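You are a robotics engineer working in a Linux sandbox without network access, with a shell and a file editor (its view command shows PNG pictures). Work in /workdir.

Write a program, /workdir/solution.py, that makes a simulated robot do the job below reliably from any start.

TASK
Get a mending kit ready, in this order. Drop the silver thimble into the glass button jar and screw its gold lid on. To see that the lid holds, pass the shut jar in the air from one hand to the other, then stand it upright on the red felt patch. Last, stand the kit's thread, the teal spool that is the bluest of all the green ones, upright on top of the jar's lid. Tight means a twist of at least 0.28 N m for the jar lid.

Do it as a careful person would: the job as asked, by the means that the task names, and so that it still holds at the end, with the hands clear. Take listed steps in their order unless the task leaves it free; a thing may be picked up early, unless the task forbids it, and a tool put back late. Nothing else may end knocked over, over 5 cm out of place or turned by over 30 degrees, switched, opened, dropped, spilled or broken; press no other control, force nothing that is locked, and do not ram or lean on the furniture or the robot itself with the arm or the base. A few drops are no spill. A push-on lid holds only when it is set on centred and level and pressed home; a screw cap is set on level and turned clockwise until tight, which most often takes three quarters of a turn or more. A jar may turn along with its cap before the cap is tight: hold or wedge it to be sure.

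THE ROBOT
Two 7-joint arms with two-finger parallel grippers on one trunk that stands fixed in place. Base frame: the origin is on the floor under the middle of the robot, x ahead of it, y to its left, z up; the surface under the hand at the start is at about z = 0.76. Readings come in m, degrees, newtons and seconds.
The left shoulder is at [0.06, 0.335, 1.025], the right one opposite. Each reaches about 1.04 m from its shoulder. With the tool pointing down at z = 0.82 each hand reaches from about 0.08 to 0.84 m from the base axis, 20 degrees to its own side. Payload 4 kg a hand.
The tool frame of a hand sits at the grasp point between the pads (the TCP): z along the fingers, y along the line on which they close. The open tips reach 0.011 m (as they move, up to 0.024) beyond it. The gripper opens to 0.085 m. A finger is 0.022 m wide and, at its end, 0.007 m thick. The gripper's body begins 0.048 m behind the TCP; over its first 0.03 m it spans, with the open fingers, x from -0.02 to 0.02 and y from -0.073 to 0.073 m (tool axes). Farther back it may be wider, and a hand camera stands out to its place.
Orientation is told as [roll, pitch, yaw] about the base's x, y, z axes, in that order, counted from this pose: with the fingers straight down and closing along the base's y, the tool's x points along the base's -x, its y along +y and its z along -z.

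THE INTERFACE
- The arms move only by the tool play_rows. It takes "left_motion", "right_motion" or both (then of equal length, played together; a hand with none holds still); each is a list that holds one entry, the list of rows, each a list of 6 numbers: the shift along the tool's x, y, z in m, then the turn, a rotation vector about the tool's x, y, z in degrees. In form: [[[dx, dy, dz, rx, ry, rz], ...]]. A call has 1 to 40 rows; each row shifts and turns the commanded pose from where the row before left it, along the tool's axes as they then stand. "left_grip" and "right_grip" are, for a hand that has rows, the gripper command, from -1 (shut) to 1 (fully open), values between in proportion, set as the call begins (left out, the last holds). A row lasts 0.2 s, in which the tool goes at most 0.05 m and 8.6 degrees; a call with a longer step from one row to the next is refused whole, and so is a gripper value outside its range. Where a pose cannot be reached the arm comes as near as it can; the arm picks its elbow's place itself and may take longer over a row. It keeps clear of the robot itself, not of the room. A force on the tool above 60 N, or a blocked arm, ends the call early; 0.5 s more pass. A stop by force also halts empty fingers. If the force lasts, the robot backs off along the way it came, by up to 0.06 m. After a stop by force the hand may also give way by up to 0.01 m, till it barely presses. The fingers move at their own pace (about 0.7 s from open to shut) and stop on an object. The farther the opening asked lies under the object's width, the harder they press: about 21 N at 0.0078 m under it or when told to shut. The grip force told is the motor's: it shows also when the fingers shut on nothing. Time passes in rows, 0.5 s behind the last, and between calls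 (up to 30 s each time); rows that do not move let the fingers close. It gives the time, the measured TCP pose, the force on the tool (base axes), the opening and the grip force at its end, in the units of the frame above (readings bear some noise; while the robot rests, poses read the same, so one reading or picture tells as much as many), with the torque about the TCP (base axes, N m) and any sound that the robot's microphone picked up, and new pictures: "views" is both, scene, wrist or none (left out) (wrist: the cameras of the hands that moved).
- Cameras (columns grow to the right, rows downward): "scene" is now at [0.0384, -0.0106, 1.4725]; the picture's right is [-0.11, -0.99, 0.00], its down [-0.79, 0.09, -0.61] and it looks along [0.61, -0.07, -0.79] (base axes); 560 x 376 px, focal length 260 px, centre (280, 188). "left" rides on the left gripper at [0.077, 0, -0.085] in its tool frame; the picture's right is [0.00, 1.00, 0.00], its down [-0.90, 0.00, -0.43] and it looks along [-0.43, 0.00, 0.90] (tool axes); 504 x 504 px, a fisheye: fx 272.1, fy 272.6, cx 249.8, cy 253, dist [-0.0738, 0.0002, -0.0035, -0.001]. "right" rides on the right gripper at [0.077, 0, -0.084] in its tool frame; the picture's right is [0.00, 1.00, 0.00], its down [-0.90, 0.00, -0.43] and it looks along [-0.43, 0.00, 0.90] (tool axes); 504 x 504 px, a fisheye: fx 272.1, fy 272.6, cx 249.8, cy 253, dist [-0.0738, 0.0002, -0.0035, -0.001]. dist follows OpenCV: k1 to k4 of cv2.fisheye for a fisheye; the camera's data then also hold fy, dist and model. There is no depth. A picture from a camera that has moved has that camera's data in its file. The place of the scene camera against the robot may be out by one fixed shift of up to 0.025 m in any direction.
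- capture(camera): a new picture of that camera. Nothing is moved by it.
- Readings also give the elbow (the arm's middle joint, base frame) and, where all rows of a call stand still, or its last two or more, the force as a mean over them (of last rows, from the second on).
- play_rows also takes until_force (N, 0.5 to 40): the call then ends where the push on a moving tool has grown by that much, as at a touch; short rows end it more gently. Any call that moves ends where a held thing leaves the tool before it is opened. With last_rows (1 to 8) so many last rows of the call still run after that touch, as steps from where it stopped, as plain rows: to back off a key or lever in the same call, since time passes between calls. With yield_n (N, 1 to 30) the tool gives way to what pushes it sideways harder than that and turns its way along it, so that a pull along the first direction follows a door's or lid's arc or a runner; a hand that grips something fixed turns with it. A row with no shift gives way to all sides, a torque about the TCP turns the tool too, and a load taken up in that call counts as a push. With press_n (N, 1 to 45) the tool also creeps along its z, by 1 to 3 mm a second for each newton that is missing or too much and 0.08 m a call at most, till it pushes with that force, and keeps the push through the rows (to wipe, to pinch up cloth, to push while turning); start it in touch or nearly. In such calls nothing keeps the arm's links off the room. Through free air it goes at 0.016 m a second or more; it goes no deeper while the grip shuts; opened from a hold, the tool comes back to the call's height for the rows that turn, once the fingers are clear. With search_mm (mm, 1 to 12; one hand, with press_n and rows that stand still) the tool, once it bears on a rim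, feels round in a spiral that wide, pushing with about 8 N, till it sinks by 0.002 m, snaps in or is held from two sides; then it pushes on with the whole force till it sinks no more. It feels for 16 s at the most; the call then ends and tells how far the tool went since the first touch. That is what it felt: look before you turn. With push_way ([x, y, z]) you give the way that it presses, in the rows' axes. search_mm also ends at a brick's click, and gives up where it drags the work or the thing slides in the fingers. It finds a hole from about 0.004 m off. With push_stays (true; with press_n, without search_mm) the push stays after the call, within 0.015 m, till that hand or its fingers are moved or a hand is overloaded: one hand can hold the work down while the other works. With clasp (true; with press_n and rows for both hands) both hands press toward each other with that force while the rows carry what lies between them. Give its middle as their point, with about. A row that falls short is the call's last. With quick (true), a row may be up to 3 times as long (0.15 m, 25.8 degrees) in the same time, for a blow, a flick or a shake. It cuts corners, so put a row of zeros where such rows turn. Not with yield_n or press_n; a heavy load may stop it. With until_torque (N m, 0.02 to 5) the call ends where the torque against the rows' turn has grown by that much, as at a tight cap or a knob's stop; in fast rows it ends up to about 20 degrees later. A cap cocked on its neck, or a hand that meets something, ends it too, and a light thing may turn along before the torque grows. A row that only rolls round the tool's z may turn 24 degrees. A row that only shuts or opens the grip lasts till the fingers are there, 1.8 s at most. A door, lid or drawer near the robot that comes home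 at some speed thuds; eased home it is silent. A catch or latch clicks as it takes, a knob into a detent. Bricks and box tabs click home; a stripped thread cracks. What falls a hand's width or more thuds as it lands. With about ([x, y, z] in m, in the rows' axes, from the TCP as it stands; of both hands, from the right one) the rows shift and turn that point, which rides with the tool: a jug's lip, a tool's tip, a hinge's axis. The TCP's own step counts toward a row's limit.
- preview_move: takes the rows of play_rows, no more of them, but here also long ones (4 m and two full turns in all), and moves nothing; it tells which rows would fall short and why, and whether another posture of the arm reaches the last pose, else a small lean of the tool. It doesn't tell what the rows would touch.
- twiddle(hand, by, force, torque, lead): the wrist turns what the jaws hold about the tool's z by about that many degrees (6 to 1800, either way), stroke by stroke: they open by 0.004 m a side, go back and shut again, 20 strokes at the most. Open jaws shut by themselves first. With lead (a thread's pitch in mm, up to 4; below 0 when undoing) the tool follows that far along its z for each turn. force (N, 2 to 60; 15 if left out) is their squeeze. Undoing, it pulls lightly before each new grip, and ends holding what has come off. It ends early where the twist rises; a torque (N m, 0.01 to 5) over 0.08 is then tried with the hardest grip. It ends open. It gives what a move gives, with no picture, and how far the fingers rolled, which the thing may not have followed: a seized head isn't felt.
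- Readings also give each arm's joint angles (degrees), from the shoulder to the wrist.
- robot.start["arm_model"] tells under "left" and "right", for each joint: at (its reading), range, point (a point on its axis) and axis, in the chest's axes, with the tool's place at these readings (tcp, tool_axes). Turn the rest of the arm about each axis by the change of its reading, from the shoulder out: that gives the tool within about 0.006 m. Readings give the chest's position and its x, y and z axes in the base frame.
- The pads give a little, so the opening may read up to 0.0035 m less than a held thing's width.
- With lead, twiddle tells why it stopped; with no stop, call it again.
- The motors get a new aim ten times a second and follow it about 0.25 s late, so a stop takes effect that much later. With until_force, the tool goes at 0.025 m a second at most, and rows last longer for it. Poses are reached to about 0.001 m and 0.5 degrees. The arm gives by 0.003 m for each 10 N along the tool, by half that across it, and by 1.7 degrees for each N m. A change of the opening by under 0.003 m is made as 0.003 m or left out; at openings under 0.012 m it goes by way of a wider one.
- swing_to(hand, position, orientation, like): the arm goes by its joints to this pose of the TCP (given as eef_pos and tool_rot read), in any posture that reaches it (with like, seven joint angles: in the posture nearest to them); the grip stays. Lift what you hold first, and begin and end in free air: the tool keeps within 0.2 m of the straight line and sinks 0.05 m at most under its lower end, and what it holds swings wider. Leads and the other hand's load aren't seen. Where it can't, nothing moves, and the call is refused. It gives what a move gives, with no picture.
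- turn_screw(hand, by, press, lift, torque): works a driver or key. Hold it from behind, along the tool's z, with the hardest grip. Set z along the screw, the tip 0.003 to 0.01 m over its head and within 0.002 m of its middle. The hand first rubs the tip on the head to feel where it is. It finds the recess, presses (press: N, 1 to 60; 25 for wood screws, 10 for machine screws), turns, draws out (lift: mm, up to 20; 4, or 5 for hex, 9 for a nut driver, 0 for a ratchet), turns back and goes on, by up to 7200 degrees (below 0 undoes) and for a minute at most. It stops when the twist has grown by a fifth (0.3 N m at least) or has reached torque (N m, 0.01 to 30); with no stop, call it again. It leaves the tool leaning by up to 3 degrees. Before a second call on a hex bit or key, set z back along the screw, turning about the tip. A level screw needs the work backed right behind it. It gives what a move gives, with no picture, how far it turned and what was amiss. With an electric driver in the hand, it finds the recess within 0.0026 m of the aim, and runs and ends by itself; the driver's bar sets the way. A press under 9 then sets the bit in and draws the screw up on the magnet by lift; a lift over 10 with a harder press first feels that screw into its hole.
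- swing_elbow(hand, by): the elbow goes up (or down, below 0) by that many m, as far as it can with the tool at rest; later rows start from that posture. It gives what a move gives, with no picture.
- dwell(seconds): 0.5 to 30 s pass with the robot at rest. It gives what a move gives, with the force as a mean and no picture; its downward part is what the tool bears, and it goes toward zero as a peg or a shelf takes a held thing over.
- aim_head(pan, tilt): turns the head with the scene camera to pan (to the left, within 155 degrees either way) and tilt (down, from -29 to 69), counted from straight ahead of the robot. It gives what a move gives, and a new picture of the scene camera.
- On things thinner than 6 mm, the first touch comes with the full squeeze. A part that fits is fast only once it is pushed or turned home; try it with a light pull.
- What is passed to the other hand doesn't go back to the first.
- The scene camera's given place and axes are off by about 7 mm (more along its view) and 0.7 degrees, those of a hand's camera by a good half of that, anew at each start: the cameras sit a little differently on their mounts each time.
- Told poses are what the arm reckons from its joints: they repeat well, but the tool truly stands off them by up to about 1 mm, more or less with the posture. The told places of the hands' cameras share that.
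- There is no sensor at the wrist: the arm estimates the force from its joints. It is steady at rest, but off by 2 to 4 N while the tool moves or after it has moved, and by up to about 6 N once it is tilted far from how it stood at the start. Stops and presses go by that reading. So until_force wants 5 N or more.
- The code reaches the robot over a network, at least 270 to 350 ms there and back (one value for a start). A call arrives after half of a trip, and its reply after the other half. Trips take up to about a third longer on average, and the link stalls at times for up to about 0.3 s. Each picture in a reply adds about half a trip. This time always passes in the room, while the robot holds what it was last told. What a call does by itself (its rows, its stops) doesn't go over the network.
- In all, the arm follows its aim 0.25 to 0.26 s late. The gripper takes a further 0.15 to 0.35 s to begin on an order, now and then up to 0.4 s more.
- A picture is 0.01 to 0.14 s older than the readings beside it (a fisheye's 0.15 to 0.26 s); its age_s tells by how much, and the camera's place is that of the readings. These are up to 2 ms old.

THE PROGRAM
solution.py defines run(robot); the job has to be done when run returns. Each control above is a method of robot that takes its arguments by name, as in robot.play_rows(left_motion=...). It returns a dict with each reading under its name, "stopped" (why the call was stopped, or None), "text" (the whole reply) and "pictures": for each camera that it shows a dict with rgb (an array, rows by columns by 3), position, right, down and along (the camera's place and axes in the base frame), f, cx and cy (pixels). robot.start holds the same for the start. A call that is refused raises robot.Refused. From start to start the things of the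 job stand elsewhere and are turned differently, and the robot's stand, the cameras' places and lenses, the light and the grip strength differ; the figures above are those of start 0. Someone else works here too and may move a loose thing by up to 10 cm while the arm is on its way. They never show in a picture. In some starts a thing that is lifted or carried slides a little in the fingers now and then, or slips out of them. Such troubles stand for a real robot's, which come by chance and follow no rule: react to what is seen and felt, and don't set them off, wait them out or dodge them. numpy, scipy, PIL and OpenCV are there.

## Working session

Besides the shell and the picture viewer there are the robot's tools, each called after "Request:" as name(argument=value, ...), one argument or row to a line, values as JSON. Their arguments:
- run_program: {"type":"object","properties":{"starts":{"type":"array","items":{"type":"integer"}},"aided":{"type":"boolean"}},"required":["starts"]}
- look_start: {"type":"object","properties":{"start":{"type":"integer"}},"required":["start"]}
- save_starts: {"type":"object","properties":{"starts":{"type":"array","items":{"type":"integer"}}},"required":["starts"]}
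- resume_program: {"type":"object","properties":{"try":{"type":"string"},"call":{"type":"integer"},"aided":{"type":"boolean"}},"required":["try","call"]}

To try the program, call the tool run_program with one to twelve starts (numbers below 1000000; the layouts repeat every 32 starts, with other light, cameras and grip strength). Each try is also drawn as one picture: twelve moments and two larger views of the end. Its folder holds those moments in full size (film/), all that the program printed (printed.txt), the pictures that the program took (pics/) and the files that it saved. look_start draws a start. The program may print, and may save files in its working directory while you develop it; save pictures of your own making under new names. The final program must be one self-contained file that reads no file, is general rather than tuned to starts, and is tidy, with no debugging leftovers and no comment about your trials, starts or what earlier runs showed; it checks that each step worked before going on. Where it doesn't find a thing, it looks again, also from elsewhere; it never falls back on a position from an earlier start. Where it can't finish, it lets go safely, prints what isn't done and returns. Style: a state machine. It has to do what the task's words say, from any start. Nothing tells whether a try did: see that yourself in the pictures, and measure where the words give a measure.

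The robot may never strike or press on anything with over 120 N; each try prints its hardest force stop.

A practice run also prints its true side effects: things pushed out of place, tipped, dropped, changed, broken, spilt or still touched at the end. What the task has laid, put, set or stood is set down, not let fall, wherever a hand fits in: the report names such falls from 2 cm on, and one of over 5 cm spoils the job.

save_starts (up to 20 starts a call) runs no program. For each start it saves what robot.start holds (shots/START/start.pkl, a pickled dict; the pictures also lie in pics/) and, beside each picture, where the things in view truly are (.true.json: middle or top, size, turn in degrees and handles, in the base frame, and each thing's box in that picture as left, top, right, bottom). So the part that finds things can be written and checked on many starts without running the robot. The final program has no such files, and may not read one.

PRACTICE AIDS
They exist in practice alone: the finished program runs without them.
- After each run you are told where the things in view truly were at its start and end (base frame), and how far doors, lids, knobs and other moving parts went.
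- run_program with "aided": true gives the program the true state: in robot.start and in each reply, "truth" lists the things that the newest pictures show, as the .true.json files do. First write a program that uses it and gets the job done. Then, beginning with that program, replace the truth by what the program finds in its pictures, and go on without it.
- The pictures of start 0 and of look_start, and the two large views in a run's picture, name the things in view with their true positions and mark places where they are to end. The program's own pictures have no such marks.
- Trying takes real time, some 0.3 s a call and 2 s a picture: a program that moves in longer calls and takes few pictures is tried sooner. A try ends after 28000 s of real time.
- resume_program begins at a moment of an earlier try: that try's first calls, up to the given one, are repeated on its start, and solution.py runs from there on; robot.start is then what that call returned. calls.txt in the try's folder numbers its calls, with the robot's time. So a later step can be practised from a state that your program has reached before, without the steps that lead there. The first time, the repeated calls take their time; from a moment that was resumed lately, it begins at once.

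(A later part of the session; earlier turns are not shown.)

View /workdir/v/a.png

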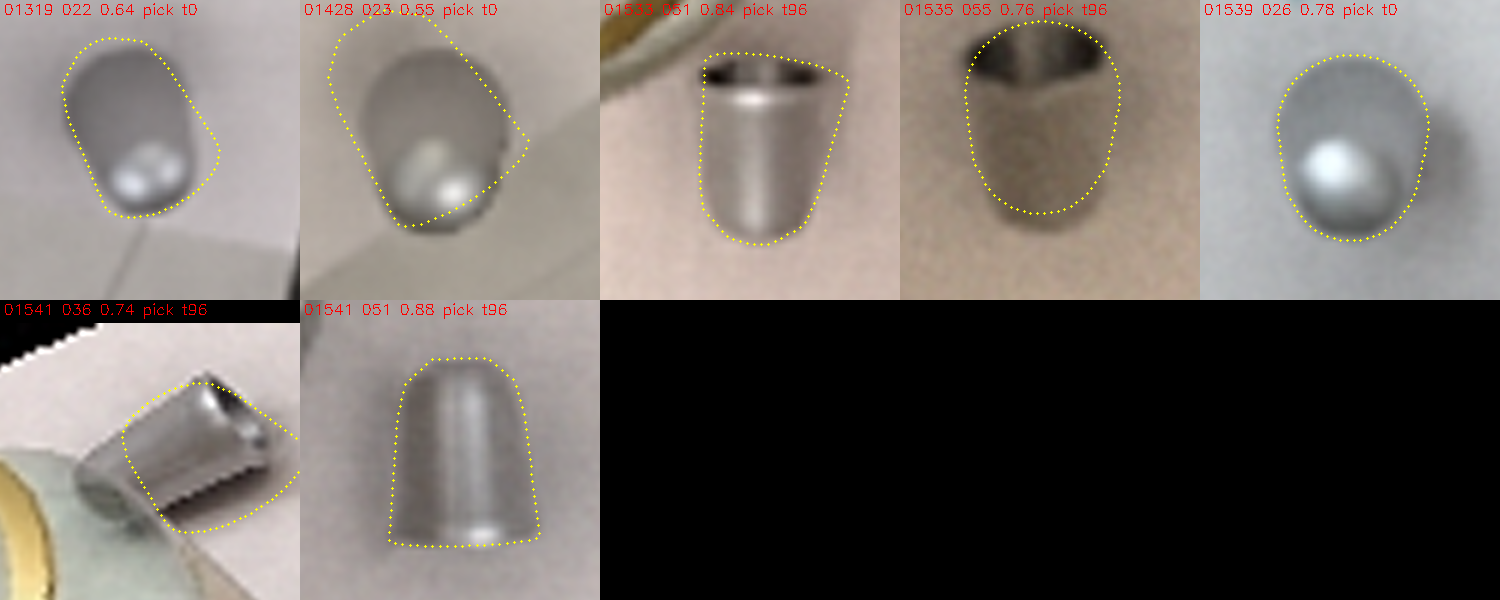

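```bash
cd /workdir && wc -l src/*.py && cat src/a_head.py src/b_view.py
```

```text
   49 src/a_head.py
  186 src/b_view.py
  227 src/c_find.py
  246 src/d_arm.py
  624 src/e_job.py
 1332 total
"""Mending kit: thimble into the jar, lid on, jar from hand to hand, onto the patch, thread on top.

Lengths are in metres and angles in degrees, in the base frame unless said otherwise.
"""
from collections import Counter
from dataclasses import dataclass, replace
from enum import Enum
from functools import cached_property

import cv2
import numpy as np
from scipy.spatial.transform import Rotation

TABLE = 0.76
UP = np.array([0.0, 0.0, 1.0])
THIMBLE_RADIUS, THIMBLE_HEIGHT = 0.0093, 0.022
JAR_RADIUS, JAR_HEIGHT = 0.032, 0.098
COLLAR_RADIUS, COLLAR_HEIGHT = 0.0253, 0.0812  # the gold ring at the foot of the jar's neck
LID_RADIUS, LID_HEIGHT = 0.027, 0.015
SHUT_HEIGHT = 0.101  # the jar with its lid screwed home
SHUT_LID_Z = TABLE + SHUT_HEIGHT - LID_HEIGHT / 2
PATCH_SIZE = np.array([0.070, 0.099, 0.003])
PATCH_TOP = TABLE + PATCH_SIZE[2]
SPOOL_RADIUS, SPOOL_LENGTH = 0.0175, 0.056
FULL_OPEN = 0.085
SIDE_TILT = 77  # of the hand that holds the jar from the side
TIGHT = 0.28  # N m
TEAL = 0.56  # least blueness of a green that passes for teal


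def at(point, z):
    return np.array([point[0], point[1], z])


def heading(angle):
    return np.array([np.cos(np.radians(angle)), np.sin(np.radians(angle)), 0.0])


def bearing(vector):
    return float(np.degrees(np.arctan2(vector[1], vector[0])))


def nearest_turn(angle, to, period=360):
    return to + (angle - to + period / 2) % period - period / 2


def apart(a, b):
    return float(np.hypot(a[0] - b[0], a[1] - b[1]))


class View:
    """A picture with its camera model and its colours, balanced against the table."""

    def __init__(self, picture, mount=np.zeros(6)):
        axes = np.array([picture[key] for key in ("right", "down", "along")], float)
        self.axes = Rotation.from_rotvec(mount[3:], degrees=True).as_matrix().T @ axes
        self.origin = np.array(picture["position"], float) - mount[:3] @ self.axes
        self.focal = np.array([picture["f"], picture.get("fy", picture["f"])])
        self.centre = np.array([picture["cx"], picture["cy"]]) - 0.5
        self.dist = picture.get("dist")
        self.raw = picture["rgb"].astype(np.float32)

    def project(self, points):
        local = (np.asarray(points, float) - self.origin) @ self.axes.T
        if self.dist is None:
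            scale = 1 / np.maximum(local[..., 2], 1e-6)
        else:
            off = np.maximum(np.hypot(local[..., 0], local[..., 1]), 1e-9)
            angle = np.minimum(np.arctan2(off, local[..., 2]), 1.45)
            scale = angle * np.polyval([*self.dist[::-1], 1], angle ** 2) / off
        return self.centre + self.focal * local[..., :2] * scale[..., None]

    def sample(self, field, points):
        return sample(field, self.project(points))

    def covered_by(self, body):
        """The pixels in and just round the silhouette of a convex body."""
        mask = np.zeros(self.raw.shape[:2], np.float32)
        cv2.fillConvexPoly(mask, cv2.convexHull(self.project(body).round().astype(np.int32)), 1.0)
        return cv2.dilate(mask, np.ones((7, 7)))

    def plain(self, body=None):
        """The colours, with the body and all that is red or gold painted over like the table round them."""
        paint = cv2.dilate((np.maximum(self.red, self.gold) > 0.15).astype(np.float32), np.ones((3, 3)))
        if body is not None:
            paint = np.maximum(paint, self.covered_by(body))
        table = np.dstack([(paint == 0) & (self.light > 0.6)] * 3).astype(np.float32)
        fill = (cv2.blur(self.rgb * table, (99, 99)) + 0.001) / (cv2.blur(table, (99, 99)) + 0.001)
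        return np.where(paint[..., None] > 0, fill, self.rgb)

    @cached_property
    def rgb(self):
        seen = self.sample(self.raw, Grid(0.4, 0.95, -0.4, 0.5, 0.005).points(TABLE)).reshape(-1, 3)
        level = seen.min(axis=1)
        bright = seen[level > 0.6 * np.percentile(level[level > 0], 90)] if level.any() else seen + 180
        unclipped = bright[bright.max(axis=1) < 250]
        table = np.median(unclipped if len(unclipped) > 200 else bright, axis=0)
        return cv2.GaussianBlur(self.raw, (0, 0), 0.7) / table.astype(np.float32)

    @cached_property
    def light(self):
        return self.rgb.max(axis=2)

    @cached_property
    def shade(self):
        return -np.log(self.plain().mean(axis=2) + 0.05)

    @cached_property
    def gold(self):
        r, g, b = cv2.split(self.rgb)
        return np.clip((np.minimum(r, g) - b) / (self.light + 0.15), 0, 0.5)

    @cached_property
    def red(self):
        r, g, b = cv2.split(self.rgb)
        return np.clip((r - np.maximum(g, b)) / (self.light + 0.15), 0, 0.5)

    @cached_property
    def green(self):
        r, g, b = cv2.split(self.rgb)
        return np.clip((g - r - 2 * np.maximum(b - g, 0)) / (self.light + 0.15), 0, 0.5)


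class Grid:
    """A level grid of cells on which pictures are laid out as seen from above."""

    def __init__(self, x0, x1, y0, y1, cell):
        self.corner, self.cell = np.array([x0, y0]), cell
        self.x, self.y = np.meshgrid(np.arange(x0, x1, cell), np.arange(y0, y1, cell), indexing="ij")

    @classmethod
    def around(cls, point, reach):
        return cls(point[0] - reach, point[0] + reach, point[1] - reach, point[1] + reach, 0.002)

    def read(self, field, points):
        return sample(field, ((points[..., :2] - self.corner) / self.cell)[..., ::-1])

    def points(self, z):
        return np.stack([self.x, self.y, np.full_like(self.x, z)], axis=-1)

    def ring(self, field, inner, outer):
        """Mean of the field between two radii round each cell."""
        n = int(outer / self.cell) + 1
        radius = np.hypot(*np.mgrid[-n:n + 1, -n:n + 1]) * self.cell
        kernel = ((radius >= inner) & (radius <= outer)).astype(np.float32)
        return cv2.filter2D(field.astype(np.float32), -1, kernel / kernel.sum())

    def peaks(self, score, least, count=4, gap=0.025):
        score = score.copy()
        for _ in range(count):
            cell = np.unravel_index(score.argmax(), score.shape)
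            if score[cell] < least:
                return
            yield np.array([self.x[cell], self.y[cell]])
            score[np.hypot(self.x - self.x[cell], self.y - self.y[cell]) < gap] = -np.inf


def sample(field, pixels):
    pixels = np.asarray(pixels, np.float32)
    flat = pixels if pixels.ndim == 3 else pixels.reshape(1, -1, 2)
    values = cv2.remap(field, flat, None, cv2.INTER_LINEAR)
    return values.reshape(pixels.shape[:-1] + field.shape[2:])


def lathe(middle, axis, profile):
    """Points on a round body; the profile lists (place along the axis, radius)."""
    u = np.cross(axis, [0.6, 0.3, 0.7])
    u /= np.linalg.norm(u)
    angles = np.linspace(0, 2 * np.pi, 36, endpoint=False)[:, None]
    circle = np.cos(angles) * u + np.sin(angles) * np.cross(axis, u)
    return np.vstack([middle + along * axis + radius * circle for along, radius in profile])


def outline(view, parts, count):
    """Evenly spaced places on the silhouettes of convex parts, as blends of the parts' points."""
    blends, size = [], parts.shape[1]
    for index, part in enumerate(parts):
        pixels = view.project(part).astype(np.float32)
        start = cv2.convexHull(pixels, clockwise=False, returnPoints=False)[:, 0]
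        end = np.roll(start, -1)
        run = np.r_[0, np.cumsum(np.linalg.norm(pixels[end] - pixels[start], axis=1))]
        place = np.interp((np.arange(count) + 0.5) / count * run[-1], run, np.arange(len(run)))
        edge = np.minimum(place.astype(int), len(start) - 1)
        blends.append((start[edge] + index * size, end[edge] + index * size, place - edge))
    return [np.concatenate(column) for column in zip(*blends)]


def fit(view, field, shape, guess, spread, contrast, spans=(9, 5, 3), ridge=False):
    """Slide the silhouette of shape(pose) onto the edges (or ridges) of a colour field.

    Returns the pose and the share of the silhouette that the picture bears out.
    """
    guess = pose = np.array(guess, float)
    spread = np.array(spread, float)

    def parts(pose):
        points = np.asarray(shape(pose))
        return points if points.ndim == 3 else points[None]

    for span in spans:
        start, end, share = outline(view, parts(pose), 80)

        def trace(pose, ahead=0.0):
            points = parts(pose).reshape(-1, 3)
            return view.project(points[start] + (share[:, None] + ahead) * (points[end] - points[start]))

        pixels = trace(pose)
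        normal = (trace(pose, 0.01) - pixels)[:, ::-1] * [1, -1]
        normal /= np.linalg.norm(normal, axis=1, keepdims=True) + 1e-12
        offsets = np.arange(-span, span + 0.1, 0.25)

        def across(shift):
            return sample(field, pixels[:, None] + (offsets + shift)[:, None] * normal[:, None])

        if ridge:
            width = max(0.05 * np.ptp(pixels, axis=0).max(), 1.5)
            response = sum(across(k * width) * w for k, w in ((-2, -0.5), (-0.5, 1 / 3), (0, 1 / 3), (0.5, 1 / 3), (2, -0.5)))
        else:
            response = across(-1.25) - across(1.25)
        found = response.max(axis=1) > contrast
        if found.sum() < 8:
            return pose, 0.0
        target = pixels + offsets[response.argmax(axis=1), None] * normal

        def misses(pose):
            return ((trace(pose) - target) * normal).sum(axis=1)[found]

        for _ in range(4):
            miss = misses(pose)
            slope = np.array([(misses(pose + 0.01 * step) - miss) / 0.01 for step in np.diag(spread)]).T
            weight = 0.25 / (1 + (3 * miss / span) ** 2)
            pull = slope.T @ (weight * miss) + (pose - guess) / spread
            pose = pose - spread * np.linalg.solve(slope.T * weight @ slope + np.eye(len(pose)), pull)
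    return pose, float((np.abs(misses(pose)) < 1.5).sum() / len(found))
```

```bash
cd /workdir && cat src/c_find.py
```

```text
@dataclass
class Sighting:
    """A thing as found in a view. The axis is that of a round body or the long side of the patch."""
    view: View
    colour: str  # the view's field in which the shape shows
    shape: object  # gives the body's points from middle and axis
    middle: np.ndarray
    axis: np.ndarray
    support: float  # 0 to 1: how well the picture bears it out

    @property
    def lying(self):
        return abs(self.axis[2]) < 0.5

    @property
    def body(self):
        return self.shape(self.middle, self.axis)

    def still_in(self, view, within=0.005):
        """Whether another view shows the thing in the same place."""
        shift, support = fit(view, getattr(view, self.colour), lambda p: self.body + at(p, 0), [0, 0], [0.004] * 2,
                             0.05, spans=(12, 6, 4, 3), ridge=self.shape is collar_shape)
        DEBUG(f"still_in {np.round(shift * 1e3, 1)} {support:.2f}")
        return support > 0.3 and np.linalg.norm(shift) < within


def DEBUG(text):
    pass


def collar_shape(middle, axis=UP, grown=0.0):
    return lathe(middle, axis, [(COLLAR_HEIGHT - JAR_HEIGHT / 2, COLLAR_RADIUS + grown)])


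def cap_shape(middle, axis=UP, grown=0.0):
    """The lid and the collar of the shut jar."""
    lid = lid_shape(middle + (SHUT_HEIGHT - JAR_HEIGHT / 2 - LID_HEIGHT / 2) * axis, axis, grown)
    return np.vstack([lid, collar_shape(middle - 0.001 * axis, axis, grown + 0.001)])


def jar_shape(middle):
    return lathe(middle, UP, [(-JAR_HEIGHT / 2, JAR_RADIUS), (0.024, JAR_RADIUS), (JAR_HEIGHT / 2, 0.024)])


def thimble_shape(middle, axis):
    half = THIMBLE_HEIGHT / 2
    return lathe(middle, axis, [(-half, THIMBLE_RADIUS), (0.004, 0.0078), (0.008, 0.0068), (half, 0.0035)])


def lid_shape(middle, axis=UP, grown=0.0):
    radius = LID_RADIUS + grown
    return lathe(middle, axis, [(-LID_HEIGHT / 2, radius), (LID_HEIGHT / 2 - 0.0015, radius)])


def spool_shape(middle, axis):
    return lathe(middle, axis, [(-0.0235, 0.0158), (-0.021, 0.0173), (0.021, 0.0173), (0.0235, 0.0158)])


def patch_shape(middle, axis):
    sides = np.array([np.cross(UP, axis), axis, UP]) * PATCH_SIZE[:, None]
    return middle + (np.array(list(np.ndindex(2, 2, 2))) - 0.5) @ sides


def pads_shape():
    """The tips and inner faces of the open pads, in the tool frame."""
    corners = [(-0.01, 0, 0), (0.01, 0, 0), (0.01, 0.0076, 0), (0.01, 0.0076, 0.004), (-0.01, 0, 0.03)]
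    return np.array([[(x, side * (0.0422 + out), 0.0104 - back) for x, out, back in corners] for side in (-1, 1)])


def measure_mount(view, light, tcp, axes):
    """How the camera truly sits on the hand, from where it sees the open pads."""
    pads = (tcp + pads_shape() @ axes.T - view.origin) @ view.axes.T

    def shape(mount):
        return view.origin + (pads @ Rotation.from_rotvec(mount[3:], degrees=True).as_matrix() + mount[:3]) @ view.axes

    spread = [0.0025, 0.0025, 0.005, 0.2, 0.2, 0.2]
    return fit(view, -np.minimum(light, 0.75), shape, np.zeros(6), spread, 0.2, spans=(22, 14, 8, 4, 3))


def bare_table(view, rgb, grid, z):
    """Which cells show bare table, and by how much each differs from the brightness round it."""
    rgb = view.sample(rgb, grid.points(z))
    light = rgb.mean(axis=2)
    level = np.clip(light * 160, 0, 255).astype(np.uint8)
    ground = cv2.medianBlur(level, int(0.025 / grid.cell) * 2 + 1) / 160 + 0.004
    contrast = np.abs(light - ground) / ground
    tint = np.ptp(rgb, axis=2) / (light + 0.05)
    return (contrast < 0.14) & (tint < 0.2) & (ground > 0.45), contrast, tint


def silver_on_table(view, rgb, points):
    """How far the body of these points looks like plain metal with bare table all round it (0 to 1)."""
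    def loops(*scales):
        start, end, share = outline(view, points[None], 40)
        rim, middle = points[start] + share[:, None] * (points[end] - points[start]), points.mean(axis=0)
        return np.vstack([view.sample(rgb, middle + scale * (rim - middle)) for scale in scales])

    table = np.median(loops(1.6, 2.1), axis=0) + 0.001
    around, inside, core = loops(1.6, 2.1) / table, loops(0.35, 0.7) / table, loops(0.1, 0.25, 0.4) / table
    bare = (np.abs(around.mean(axis=1) - 0.95) < 0.2) & (np.ptp(around, axis=1) < 0.1)
    metal = (inside.mean(axis=1) > 0.2) & (np.ptp(inside, axis=1) < 0.2)
    shaded = np.percentile(inside.mean(axis=1), 25) < 0.88
    bored = core.mean(axis=1).min() < 0.68 * np.median(inside)  # as a bobbin or a button is
    return (bare.mean() * metal.mean()) ** 2 * (shaded and not bored and table.min() > 0.5)


def find_thimble(view, grid, jar):
    z, low = TABLE + THIMBLE_HEIGHT / 2, TABLE + THIMBLE_RADIUS - 0.001
    rgb = view.plain(jar_shape(jar))
    bare, contrast, tint = bare_table(view, rgb, grid, z)
    contrast = np.minimum(contrast, 0.25)
    score = grid.ring(contrast, 0, 0.009) - 2 * grid.ring(contrast, 0.018, 0.026)
    score[(grid.ring(bare, 0.018, 0.026) < 0.7) | (grid.ring(tint, 0, 0.009) > 0.2)] = 0
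    for xy in grid.peaks(score, 0.02, count=10):
        pixels = view.focal[0] / np.linalg.norm(at(xy, z) - view.origin)
        spans = (max(0.004 * pixels, 2), 2.5, 2)
        pose, support = fit(view, view.shade, lambda p: thimble_shape(at(p, z), UP), xy, [0.004] * 2, 0.06, spans)
        best = Sighting(view, "shade", thimble_shape, at(pose, z), UP, support)
        if silver_on_table(view, rgb, best.body) < 0.3:
            continue
        for angle in range(0, 360, 45) if support < 0.85 else ():
            pose, support = fit(view, view.shade, lambda p: thimble_shape(at(p, low), heading(p[2]) - 0.1 * UP),
                                [*xy, angle], [0.004, 0.004, 20], 0.06, spans)
            if support > best.support + 0.1 * (not best.lying):
                best = replace(best, middle=at(pose, low), axis=heading(pose[2]) - 0.1 * UP, support=support)
        best.support *= silver_on_table(view, rgb, best.body)
        if best.support > 0.5:
            best.support *= min(2 * THIMBLE_RADIUS * pixels / 11, 1)  # from afar any small metal part looks alike
            yield best


def find_open_jar(view, grid):
    z = TABLE + JAR_HEIGHT / 2
    gold = np.minimum(view.sample(view.gold, grid.points(TABLE + COLLAR_HEIGHT)), 0.3)
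    score = grid.ring(gold, 0.0235, 0.0275) - np.maximum(grid.ring(gold, 0.013, 0.02), grid.ring(gold, 0.031, 0.036))
    for xy in grid.peaks(score, 0.03):
        pose, support = fit(view, view.gold, lambda p: collar_shape(at(p, z), UP, p[2]),
                            [*xy, 0], [0.004, 0.004, 0.002], 0.04, spans=(4, 3), ridge=True)
        if support > 0.55 and abs(pose[2]) < 0.0018:
            yield Sighting(view, "gold", collar_shape, at(pose, z), UP, support)


def find_lid(view, grid, z=TABLE + LID_HEIGHT / 2, shape=lid_shape):
    top = shape(np.array([0, 0, z]))[:, 2].max()
    gold = np.minimum(view.sample(view.gold, grid.points(top - 0.003)), 0.25)
    score = grid.ring(gold, 0.02, 0.027) - grid.ring(gold, 0.033, 0.04)
    for xy in grid.peaks(score, 0.04):
        pose, support = fit(view, view.gold, lambda p: shape(at(p, z), UP, p[2]),
                            [*xy, 0], [0.004, 0.004, 0.002], 0.06, spans=(7, 4, 3))
        if support > 0.55 and abs(pose[2]) < 0.002:
            yield Sighting(view, "gold", shape, at(pose, z), UP, support)


def find_shut_jar(view, grid, floor):
    return find_lid(view, grid, floor + JAR_HEIGHT / 2, cap_shape)


def find_patch(view, grid):
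    z = TABLE + PATCH_SIZE[2] / 2
    red = view.sample(view.red, grid.points(z)) > 0.28
    area = PATCH_SIZE[0] * PATCH_SIZE[1]
    score = grid.ring(red, 0, 0.05) - grid.ring(red, 0.066, 0.085)
    for xy in grid.peaks(score, 0.15, count=3, gap=0.1):
        near = red & (np.hypot(grid.x - xy[0], grid.y - xy[1]) < 0.09)
        cells = np.stack([grid.x[near], grid.y[near]], axis=1).astype(np.float32)
        centre, _, turn = cv2.minAreaRect(cells)
        pose, support = max((fit(view, view.red, lambda p: patch_shape(at(p, z), heading(p[2])), [*centre, angle],
                                 [0.01, 0.01, 10], 0.1, spans=(14, 8, 4, 3)) for angle in (turn, turn + 90)),
                            key=lambda result: result[1])
        if support > 0.4 and near.sum() * grid.cell ** 2 < 1.4 * area:
            yield Sighting(view, "red", patch_shape, at(pose, z), heading(pose[2]), support)


def blueness(rgb):
    """0 for a pure green, 1 for a green with as much blue in it as green."""
    return (rgb[..., 2] - rgb[..., 0]) / np.maximum(rgb[..., 1] - rgb[..., 0], 0.01)


def teal_field(view, least):
    return view.green * np.clip((blueness(cv2.GaussianBlur(view.rgb, (0, 0), 1.2)) - least) / 0.1, 0, 1)


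def find_spool(view, grid, floor=TABLE):
    """The bluest of the green spools on the grid, lying or standing."""
    points = grid.points(floor + 0.025)
    green = view.sample(view.green, points) > 0.25
    blue = blueness(grid.ring(view.sample(view.rgb, points) * green[..., None], 0, 0.011))
    blue[grid.ring(green, 0, 0.011) < 0.9] = 0
    for xy in grid.peaks(blue, TEAL, count=1):
        least = blue.max() - 0.2
        field = teal_field(view, least)
        same = (view.sample(field, points) > 0.2) & (np.hypot(grid.x - xy[0], grid.y - xy[1]) < 0.045)
        xy = [grid.x[same].mean(), grid.y[same].mean()]
        pixels = view.focal[0] / np.linalg.norm(at(xy, floor) - view.origin)
        spans = (0.012 * pixels, 0.006 * pixels, 3, 3)
        z = floor + SPOOL_LENGTH / 2
        pose, support = fit(view, field, lambda p: spool_shape(at(p, z), UP), xy, [0.008] * 2, 0.1, spans)
        best = Sighting(view, "green", spool_shape, at(pose, z), UP, support)
        z = floor + SPOOL_RADIUS
        for angle in range(0, 180, 30):
            pose, support = fit(view, field, lambda p: spool_shape(at(p, z), heading(p[2])),
                                [*xy, angle], [0.008, 0.008, 25], 0.1, spans)
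            if support > best.support:
                best = replace(best, middle=at(pose, z), axis=heading(pose[2]), support=support)
        if best.support > 0.35:
            best.support = min((blue.max() - 0.3) / 0.38, 1.0)
            yield best


def jar_contents(view, jar):
    """The floor of the open jar as seen from above, for comparing before and after."""
    grid = Grid(-0.03, 0.03, -0.03, 0.03, 0.001)
    rgb = view.sample(view.rgb, grid.points(TABLE + 0.015) + at(jar, 0))
    return cv2.GaussianBlur(rgb, (0, 0), 1.0)[np.hypot(grid.x, grid.y) < 0.028]


def clearance_map(view, grid, ignore=None):
    """Each cell's distance from anything that is not bare table; ignore holds the points of a body to leave out."""
    z = TABLE + 0.012
    bare = bare_table(view, view.rgb, grid, z)[0]
    if ignore is not None:
        bare |= view.sample(view.covered_by(ignore), grid.points(z)) > 0.5
    bare = cv2.morphologyEx(bare.astype(np.uint8), cv2.MORPH_CLOSE, np.ones((3, 3)))
    return np.minimum(cv2.distanceTransform(bare, cv2.DIST_L2, 3) * grid.cell, 0.3)
```

```bash
cd /workdir && cat src/d_arm.py
```

```text
class Trouble(Exception):
    """A step did not work; the job goes on from what is then the case."""


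class Slip(Trouble):
    def __init__(self, thing, place):
        super().__init__(f"the {thing} slipped out of the fingers")
        self.thing, self.place = thing, place


class GiveUp(Exception):
    """The job cannot be finished."""


@dataclass
class Load:
    """What a hand holds: its middle in the tool frame and the tool's tilt at which it is upright."""
    thing: str
    width: float
    middle: np.ndarray
    upright: float


def tool_axes(aim):
    """The tool's x, y, z as columns. An aim is (the camera side's heading, the fingers' tilt that way)."""
    out, tilt = heading(aim[0]), np.radians(aim[1])
    x = np.cos(tilt) * out + np.sin(tilt) * UP
    z = np.sin(tilt) * out - np.cos(tilt) * UP
    return np.array([x, np.cross(z, x), z]).T


def tip_reach(opening):
    """How far the finger tips stand out beyond the TCP."""
    return float(np.interp(opening, [0.035, 0.054, 0.064, FULL_OPEN], [0.024, 0.0206, 0.018, 0.011]))


class Rig:
    """The robot with its latest readings; after every call it checks that no load is lost."""

    def __init__(self, robot):
        self.robot = robot
        self.readings = dict(robot.start)
        self.arms = (Arm(self, "left", 1), Arm(self, "right", -1))

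    def call(self, control, **arguments):
        try:
            reply = getattr(self.robot, control)(**arguments)
        except self.robot.Refused as refusal:
            raise Trouble(f"{control} was refused: {refusal}") from refusal
        self.readings.update(reply)
        for arm in self.arms:
            told = f"({arm.side} hand): the held thing left" in (reply.get("stopped") or "")
            if arm.load and (told or arm.width < 0.7 * arm.load.width):
                thing, arm.load = arm.load.thing, None
                raise Slip(thing, arm.tcp)
        return reply


class Arm:
    FINGERS_DOWN = np.diag([-1.0, 1.0, -1.0])
    CAMERA = np.array([0.077, 0.0, -0.085])
    WRIST_LENGTH, WRIST_REACH = 0.31, 0.715

    def __init__(self, rig, side, sign):
        self.rig, self.side, self.sign = rig, side, sign
        self.shoulder = np.array(rig.readings["chest position"]) + [0.06, sign * 0.335, 0.0]
        self.home = np.array([0.49, sign * 0.42, TABLE + 0.27])
        self.load = None
        self.sideways = False  # wrist bent up, to hold the jar from the side
        self.mount = np.zeros(6)
        self.backdrop = View(rig.readings["pictures"][side]).light

    def read(self, name):
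        return self.rig.readings[f"{self.side}_{name}"]

    @property
    def tcp(self):
        return np.array(self.read("eef_pos"))

    @property
    def axes(self):
        return Rotation.from_euler("xyz", self.read("tool_rot"), degrees=True).as_matrix() @ self.FINGERS_DOWN

    @property
    def aim(self):
        axes = self.axes
        side = nearest_turn(bearing(axes[:, 1]) + 90, self.radial(self.tcp))
        return np.array([side, np.degrees(np.arctan2(axes[2, 0], -axes[2, 2]))])

    @property
    def width(self):
        return self.read("grip_width")

    @property
    def load_middle(self):
        return self.tcp + self.axes @ self.load.middle

    def holds(self, thing):
        return self.load is not None and self.load.thing == thing

    def radial(self, point):
        return bearing(point - self.shoulder)

    def reaches(self, point, aim):
        wrist = point - self.WRIST_LENGTH * tool_axes(aim)[:, 2]
        return np.linalg.norm(wrist - self.shoulder) < self.WRIST_REACH

    def level_heading(self, point, wrist_distance):
        """The heading of a level hand at the point that keeps the wrist that far from the shoulder."""
        distance, hand = apart(point, self.shoulder), 0.3
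        cosine = (distance ** 2 + hand ** 2 - wrist_distance ** 2) / (2 * distance * hand)
        return self.radial(point) - self.sign * np.degrees(np.arccos(np.clip(cosine, -1, 1)))

    def play(self, rows, opening=None, **options):
        options[f"{self.side}_motion"] = [[[float(value) for value in row] for row in rows]]
        if opening is not None:
            options[f"{self.side}_grip"] = float(np.clip(2 * opening / FULL_OPEN - 1, -1, 1))
        return self.rig.call("play_rows", **options)["stopped"]

    def rows(self, stops, step, turn):
        point, axes, aim = self.tcp, self.axes, self.aim
        rows = []
        for goal, goal_aim in stops:
            origin, swing = point, np.zeros(2) if goal_aim is None else np.array(goal_aim) - aim
            count = int(np.ceil(max(np.linalg.norm(goal - origin) / step, np.linalg.norm(swing) / turn, 1)))
            for share in np.arange(1, count + 1) / count:
                next_point, next_axes = origin + share * (goal - origin), tool_axes(aim + share * swing)
                rows.append([*(axes.T @ (next_point - point)),
                             *Rotation.from_matrix(axes.T @ next_axes).as_rotvec(degrees=True)])
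                point, axes = next_point, next_axes
            aim = aim + swing
        return rows

    def go(self, *stops, step=0.035, turn=7.0, opening=None, exact=False):
        """Move through (point, aim) stops in free air; an aim of None is kept."""
        rows = self.rows(stops, step, turn)
        for first in range(0, len(rows), 40):
            stopped = self.play(rows[first:first + 40], opening)
            if stopped:
                raise Trouble(f"the {self.side} arm was {stopped}")
        miss = np.linalg.norm(self.tcp - stops[-1][0])
        if miss > 0.015:
            raise Trouble(f"the {self.side} arm fell {miss:.3f} m short")
        if miss > (0.001 if exact else 0.003):
            self.play(self.rows(stops[-1:], step, turn))

    def travel(self, point, aim, height=TABLE + 0.165, **options):
        """Go up, across above everything that stands in the middle of the table, and down."""
        height = max(height, point[2])
        stops = [(at(self.tcp, height), None)] if self.tcp[2] < height - 0.005 else []
        stops += [(at(point, height), aim)] + ([(point, aim)] if point[2] < height else [])
        self.go(*stops, **options)

    def feel(self, point, force, step=0.004):
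        """Move slowly toward the point; tell whether something was touched on the way."""
        return bool(self.play(self.rows([(point, None)], step, 7.0)[:40], until_force=force))

    def swing(self, point, aim, joints):
        orientation = Rotation.from_matrix(tool_axes(aim) @ self.FINGERS_DOWN).as_euler("xyz", degrees=True)
        self.rig.call("swing_to", hand=self.side, position=[float(value) for value in point],
                      orientation=orientation.tolist(), like=joints)
        if np.linalg.norm(self.tcp - point) > 0.015:
            raise Trouble(f"the {self.side} arm did not swing through")

    def turn_sideways(self):
        if not self.sideways:
            self.travel(np.array([0.47, 0.2, TABLE + 0.32]), (-20, 0))
            self.swing(np.array([0.55, 0.12, TABLE + 0.26]), (-65, SIDE_TILT), [5, 50, 0, 115, 60, -60, 0])
            self.sideways = True

    def turn_down(self):
        if self.sideways:
            self.travel(np.array([0.55, 0.12, TABLE + 0.26]), (-65, SIDE_TILT))
            self.swing(np.array([0.47, 0.2, TABLE + 0.32]), (-20, 0), [20, 10, 0, 90, 0, 80, 0])
            self.sideways = False

    def park(self):
        """Wait at the arm's own side of the table, fingers down and elbow up."""
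        self.turn_down()
        aim = (self.radial(self.home), 0)
        if abs(self.aim[0] - self.radial(self.tcp)) > 140 and self.tcp[2] > TABLE + 0.26:
            self.swing(self.home, aim, [0, 20, 0, 90, 0, 70, 0])
        if np.linalg.norm(self.tcp - self.home) > 0.01:
            self.travel(self.home, aim, opening=None if self.load else FULL_OPEN)
        joints = self.read("joint angles")
        if abs(joints[0]) > 60 or abs(joints[2]) > 50 or joints[1] < 0 or joints[5] < 20:
            self.swing(self.home, aim, [0, 20, 0, 90, 0, 70, 0])

    def grip(self, opening):
        self.play([[0] * 6], opening)

    def take(self, thing, middle, width, upright):
        """Shut the fingers on a thing of that width whose middle is there."""
        self.grip(0)
        if abs(self.width - width) > 0.0055:
            raise Trouble(f"the {self.side} hand shut to {self.width:.3f} m on the {thing}")
        self.load = Load(thing, self.width, self.axes.T @ (middle - self.tcp) * [1, 0, 1], upright)

    def release(self, opening):
        self.load = None
        self.grip(opening)

    def withdraw(self, distance=0.085):
        self.go((self.tcp - distance * self.axes[:, 2], None), step=0.02)

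    def pose_for(self, middle, side):
        """The pose that holds the load upright with its middle at that place."""
        aim = (side, self.load.upright)
        return middle - tool_axes(aim) @ self.load.middle, aim

    def lower_until_borne(self, z):
        """Lower the load, whose middle should come to rest at z, until something bears it."""
        for _ in range(2):
            if not self.feel(self.tcp + (z - 0.012 - self.load_middle[2]) * UP, 6):
                raise Trouble(f"nothing bears the {self.load.thing}")
            if self.load_middle[2] < z + 0.004:
                return

    def look(self):
        """A picture of the hand's camera; open fingers in it also tell how the camera sits."""
        picture = self.rig.call("capture", camera=self.side)["pictures"][self.side]
        if self.width > FULL_OPEN - 0.001 and abs(self.aim[1]) < 60:
            view = View(picture)
            self.backdrop = np.maximum(self.backdrop, view.light)
            mount, support = measure_mount(view, self.backdrop, self.tcp, self.axes)
            if support > 0.4:
                self.mount = mount
        return View(picture, self.mount)

    def measure_load(self, view, field, shape):
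        """Follow a load that has slid or turned between the pads."""
        tcp, axes, load = self.tcp, self.axes, self.load

        def held(pose):
            tilt = np.radians(pose[3])
            return shape(tcp + axes @ pose[:3], axes @ [np.sin(tilt), 0, -np.cos(tilt)])

        pose, support = max((fit(view, field, held, [*load.middle, load.upright + turn], [0.005, 0.001, 0.005, 10],
                                 0.08, spans=(20, 12, 6, 4, 3)) for turn in (0, -20, 20)), key=lambda result: result[1])
        if support > 0.6:
            slide = pose[:3] * [1, 0, 1] - load.middle
            load.middle = load.middle + (slide if np.linalg.norm(slide) > 0.003 else slide / 2)
            if abs(pose[3] - load.upright) > 10:
                load.upright = pose[3]
```

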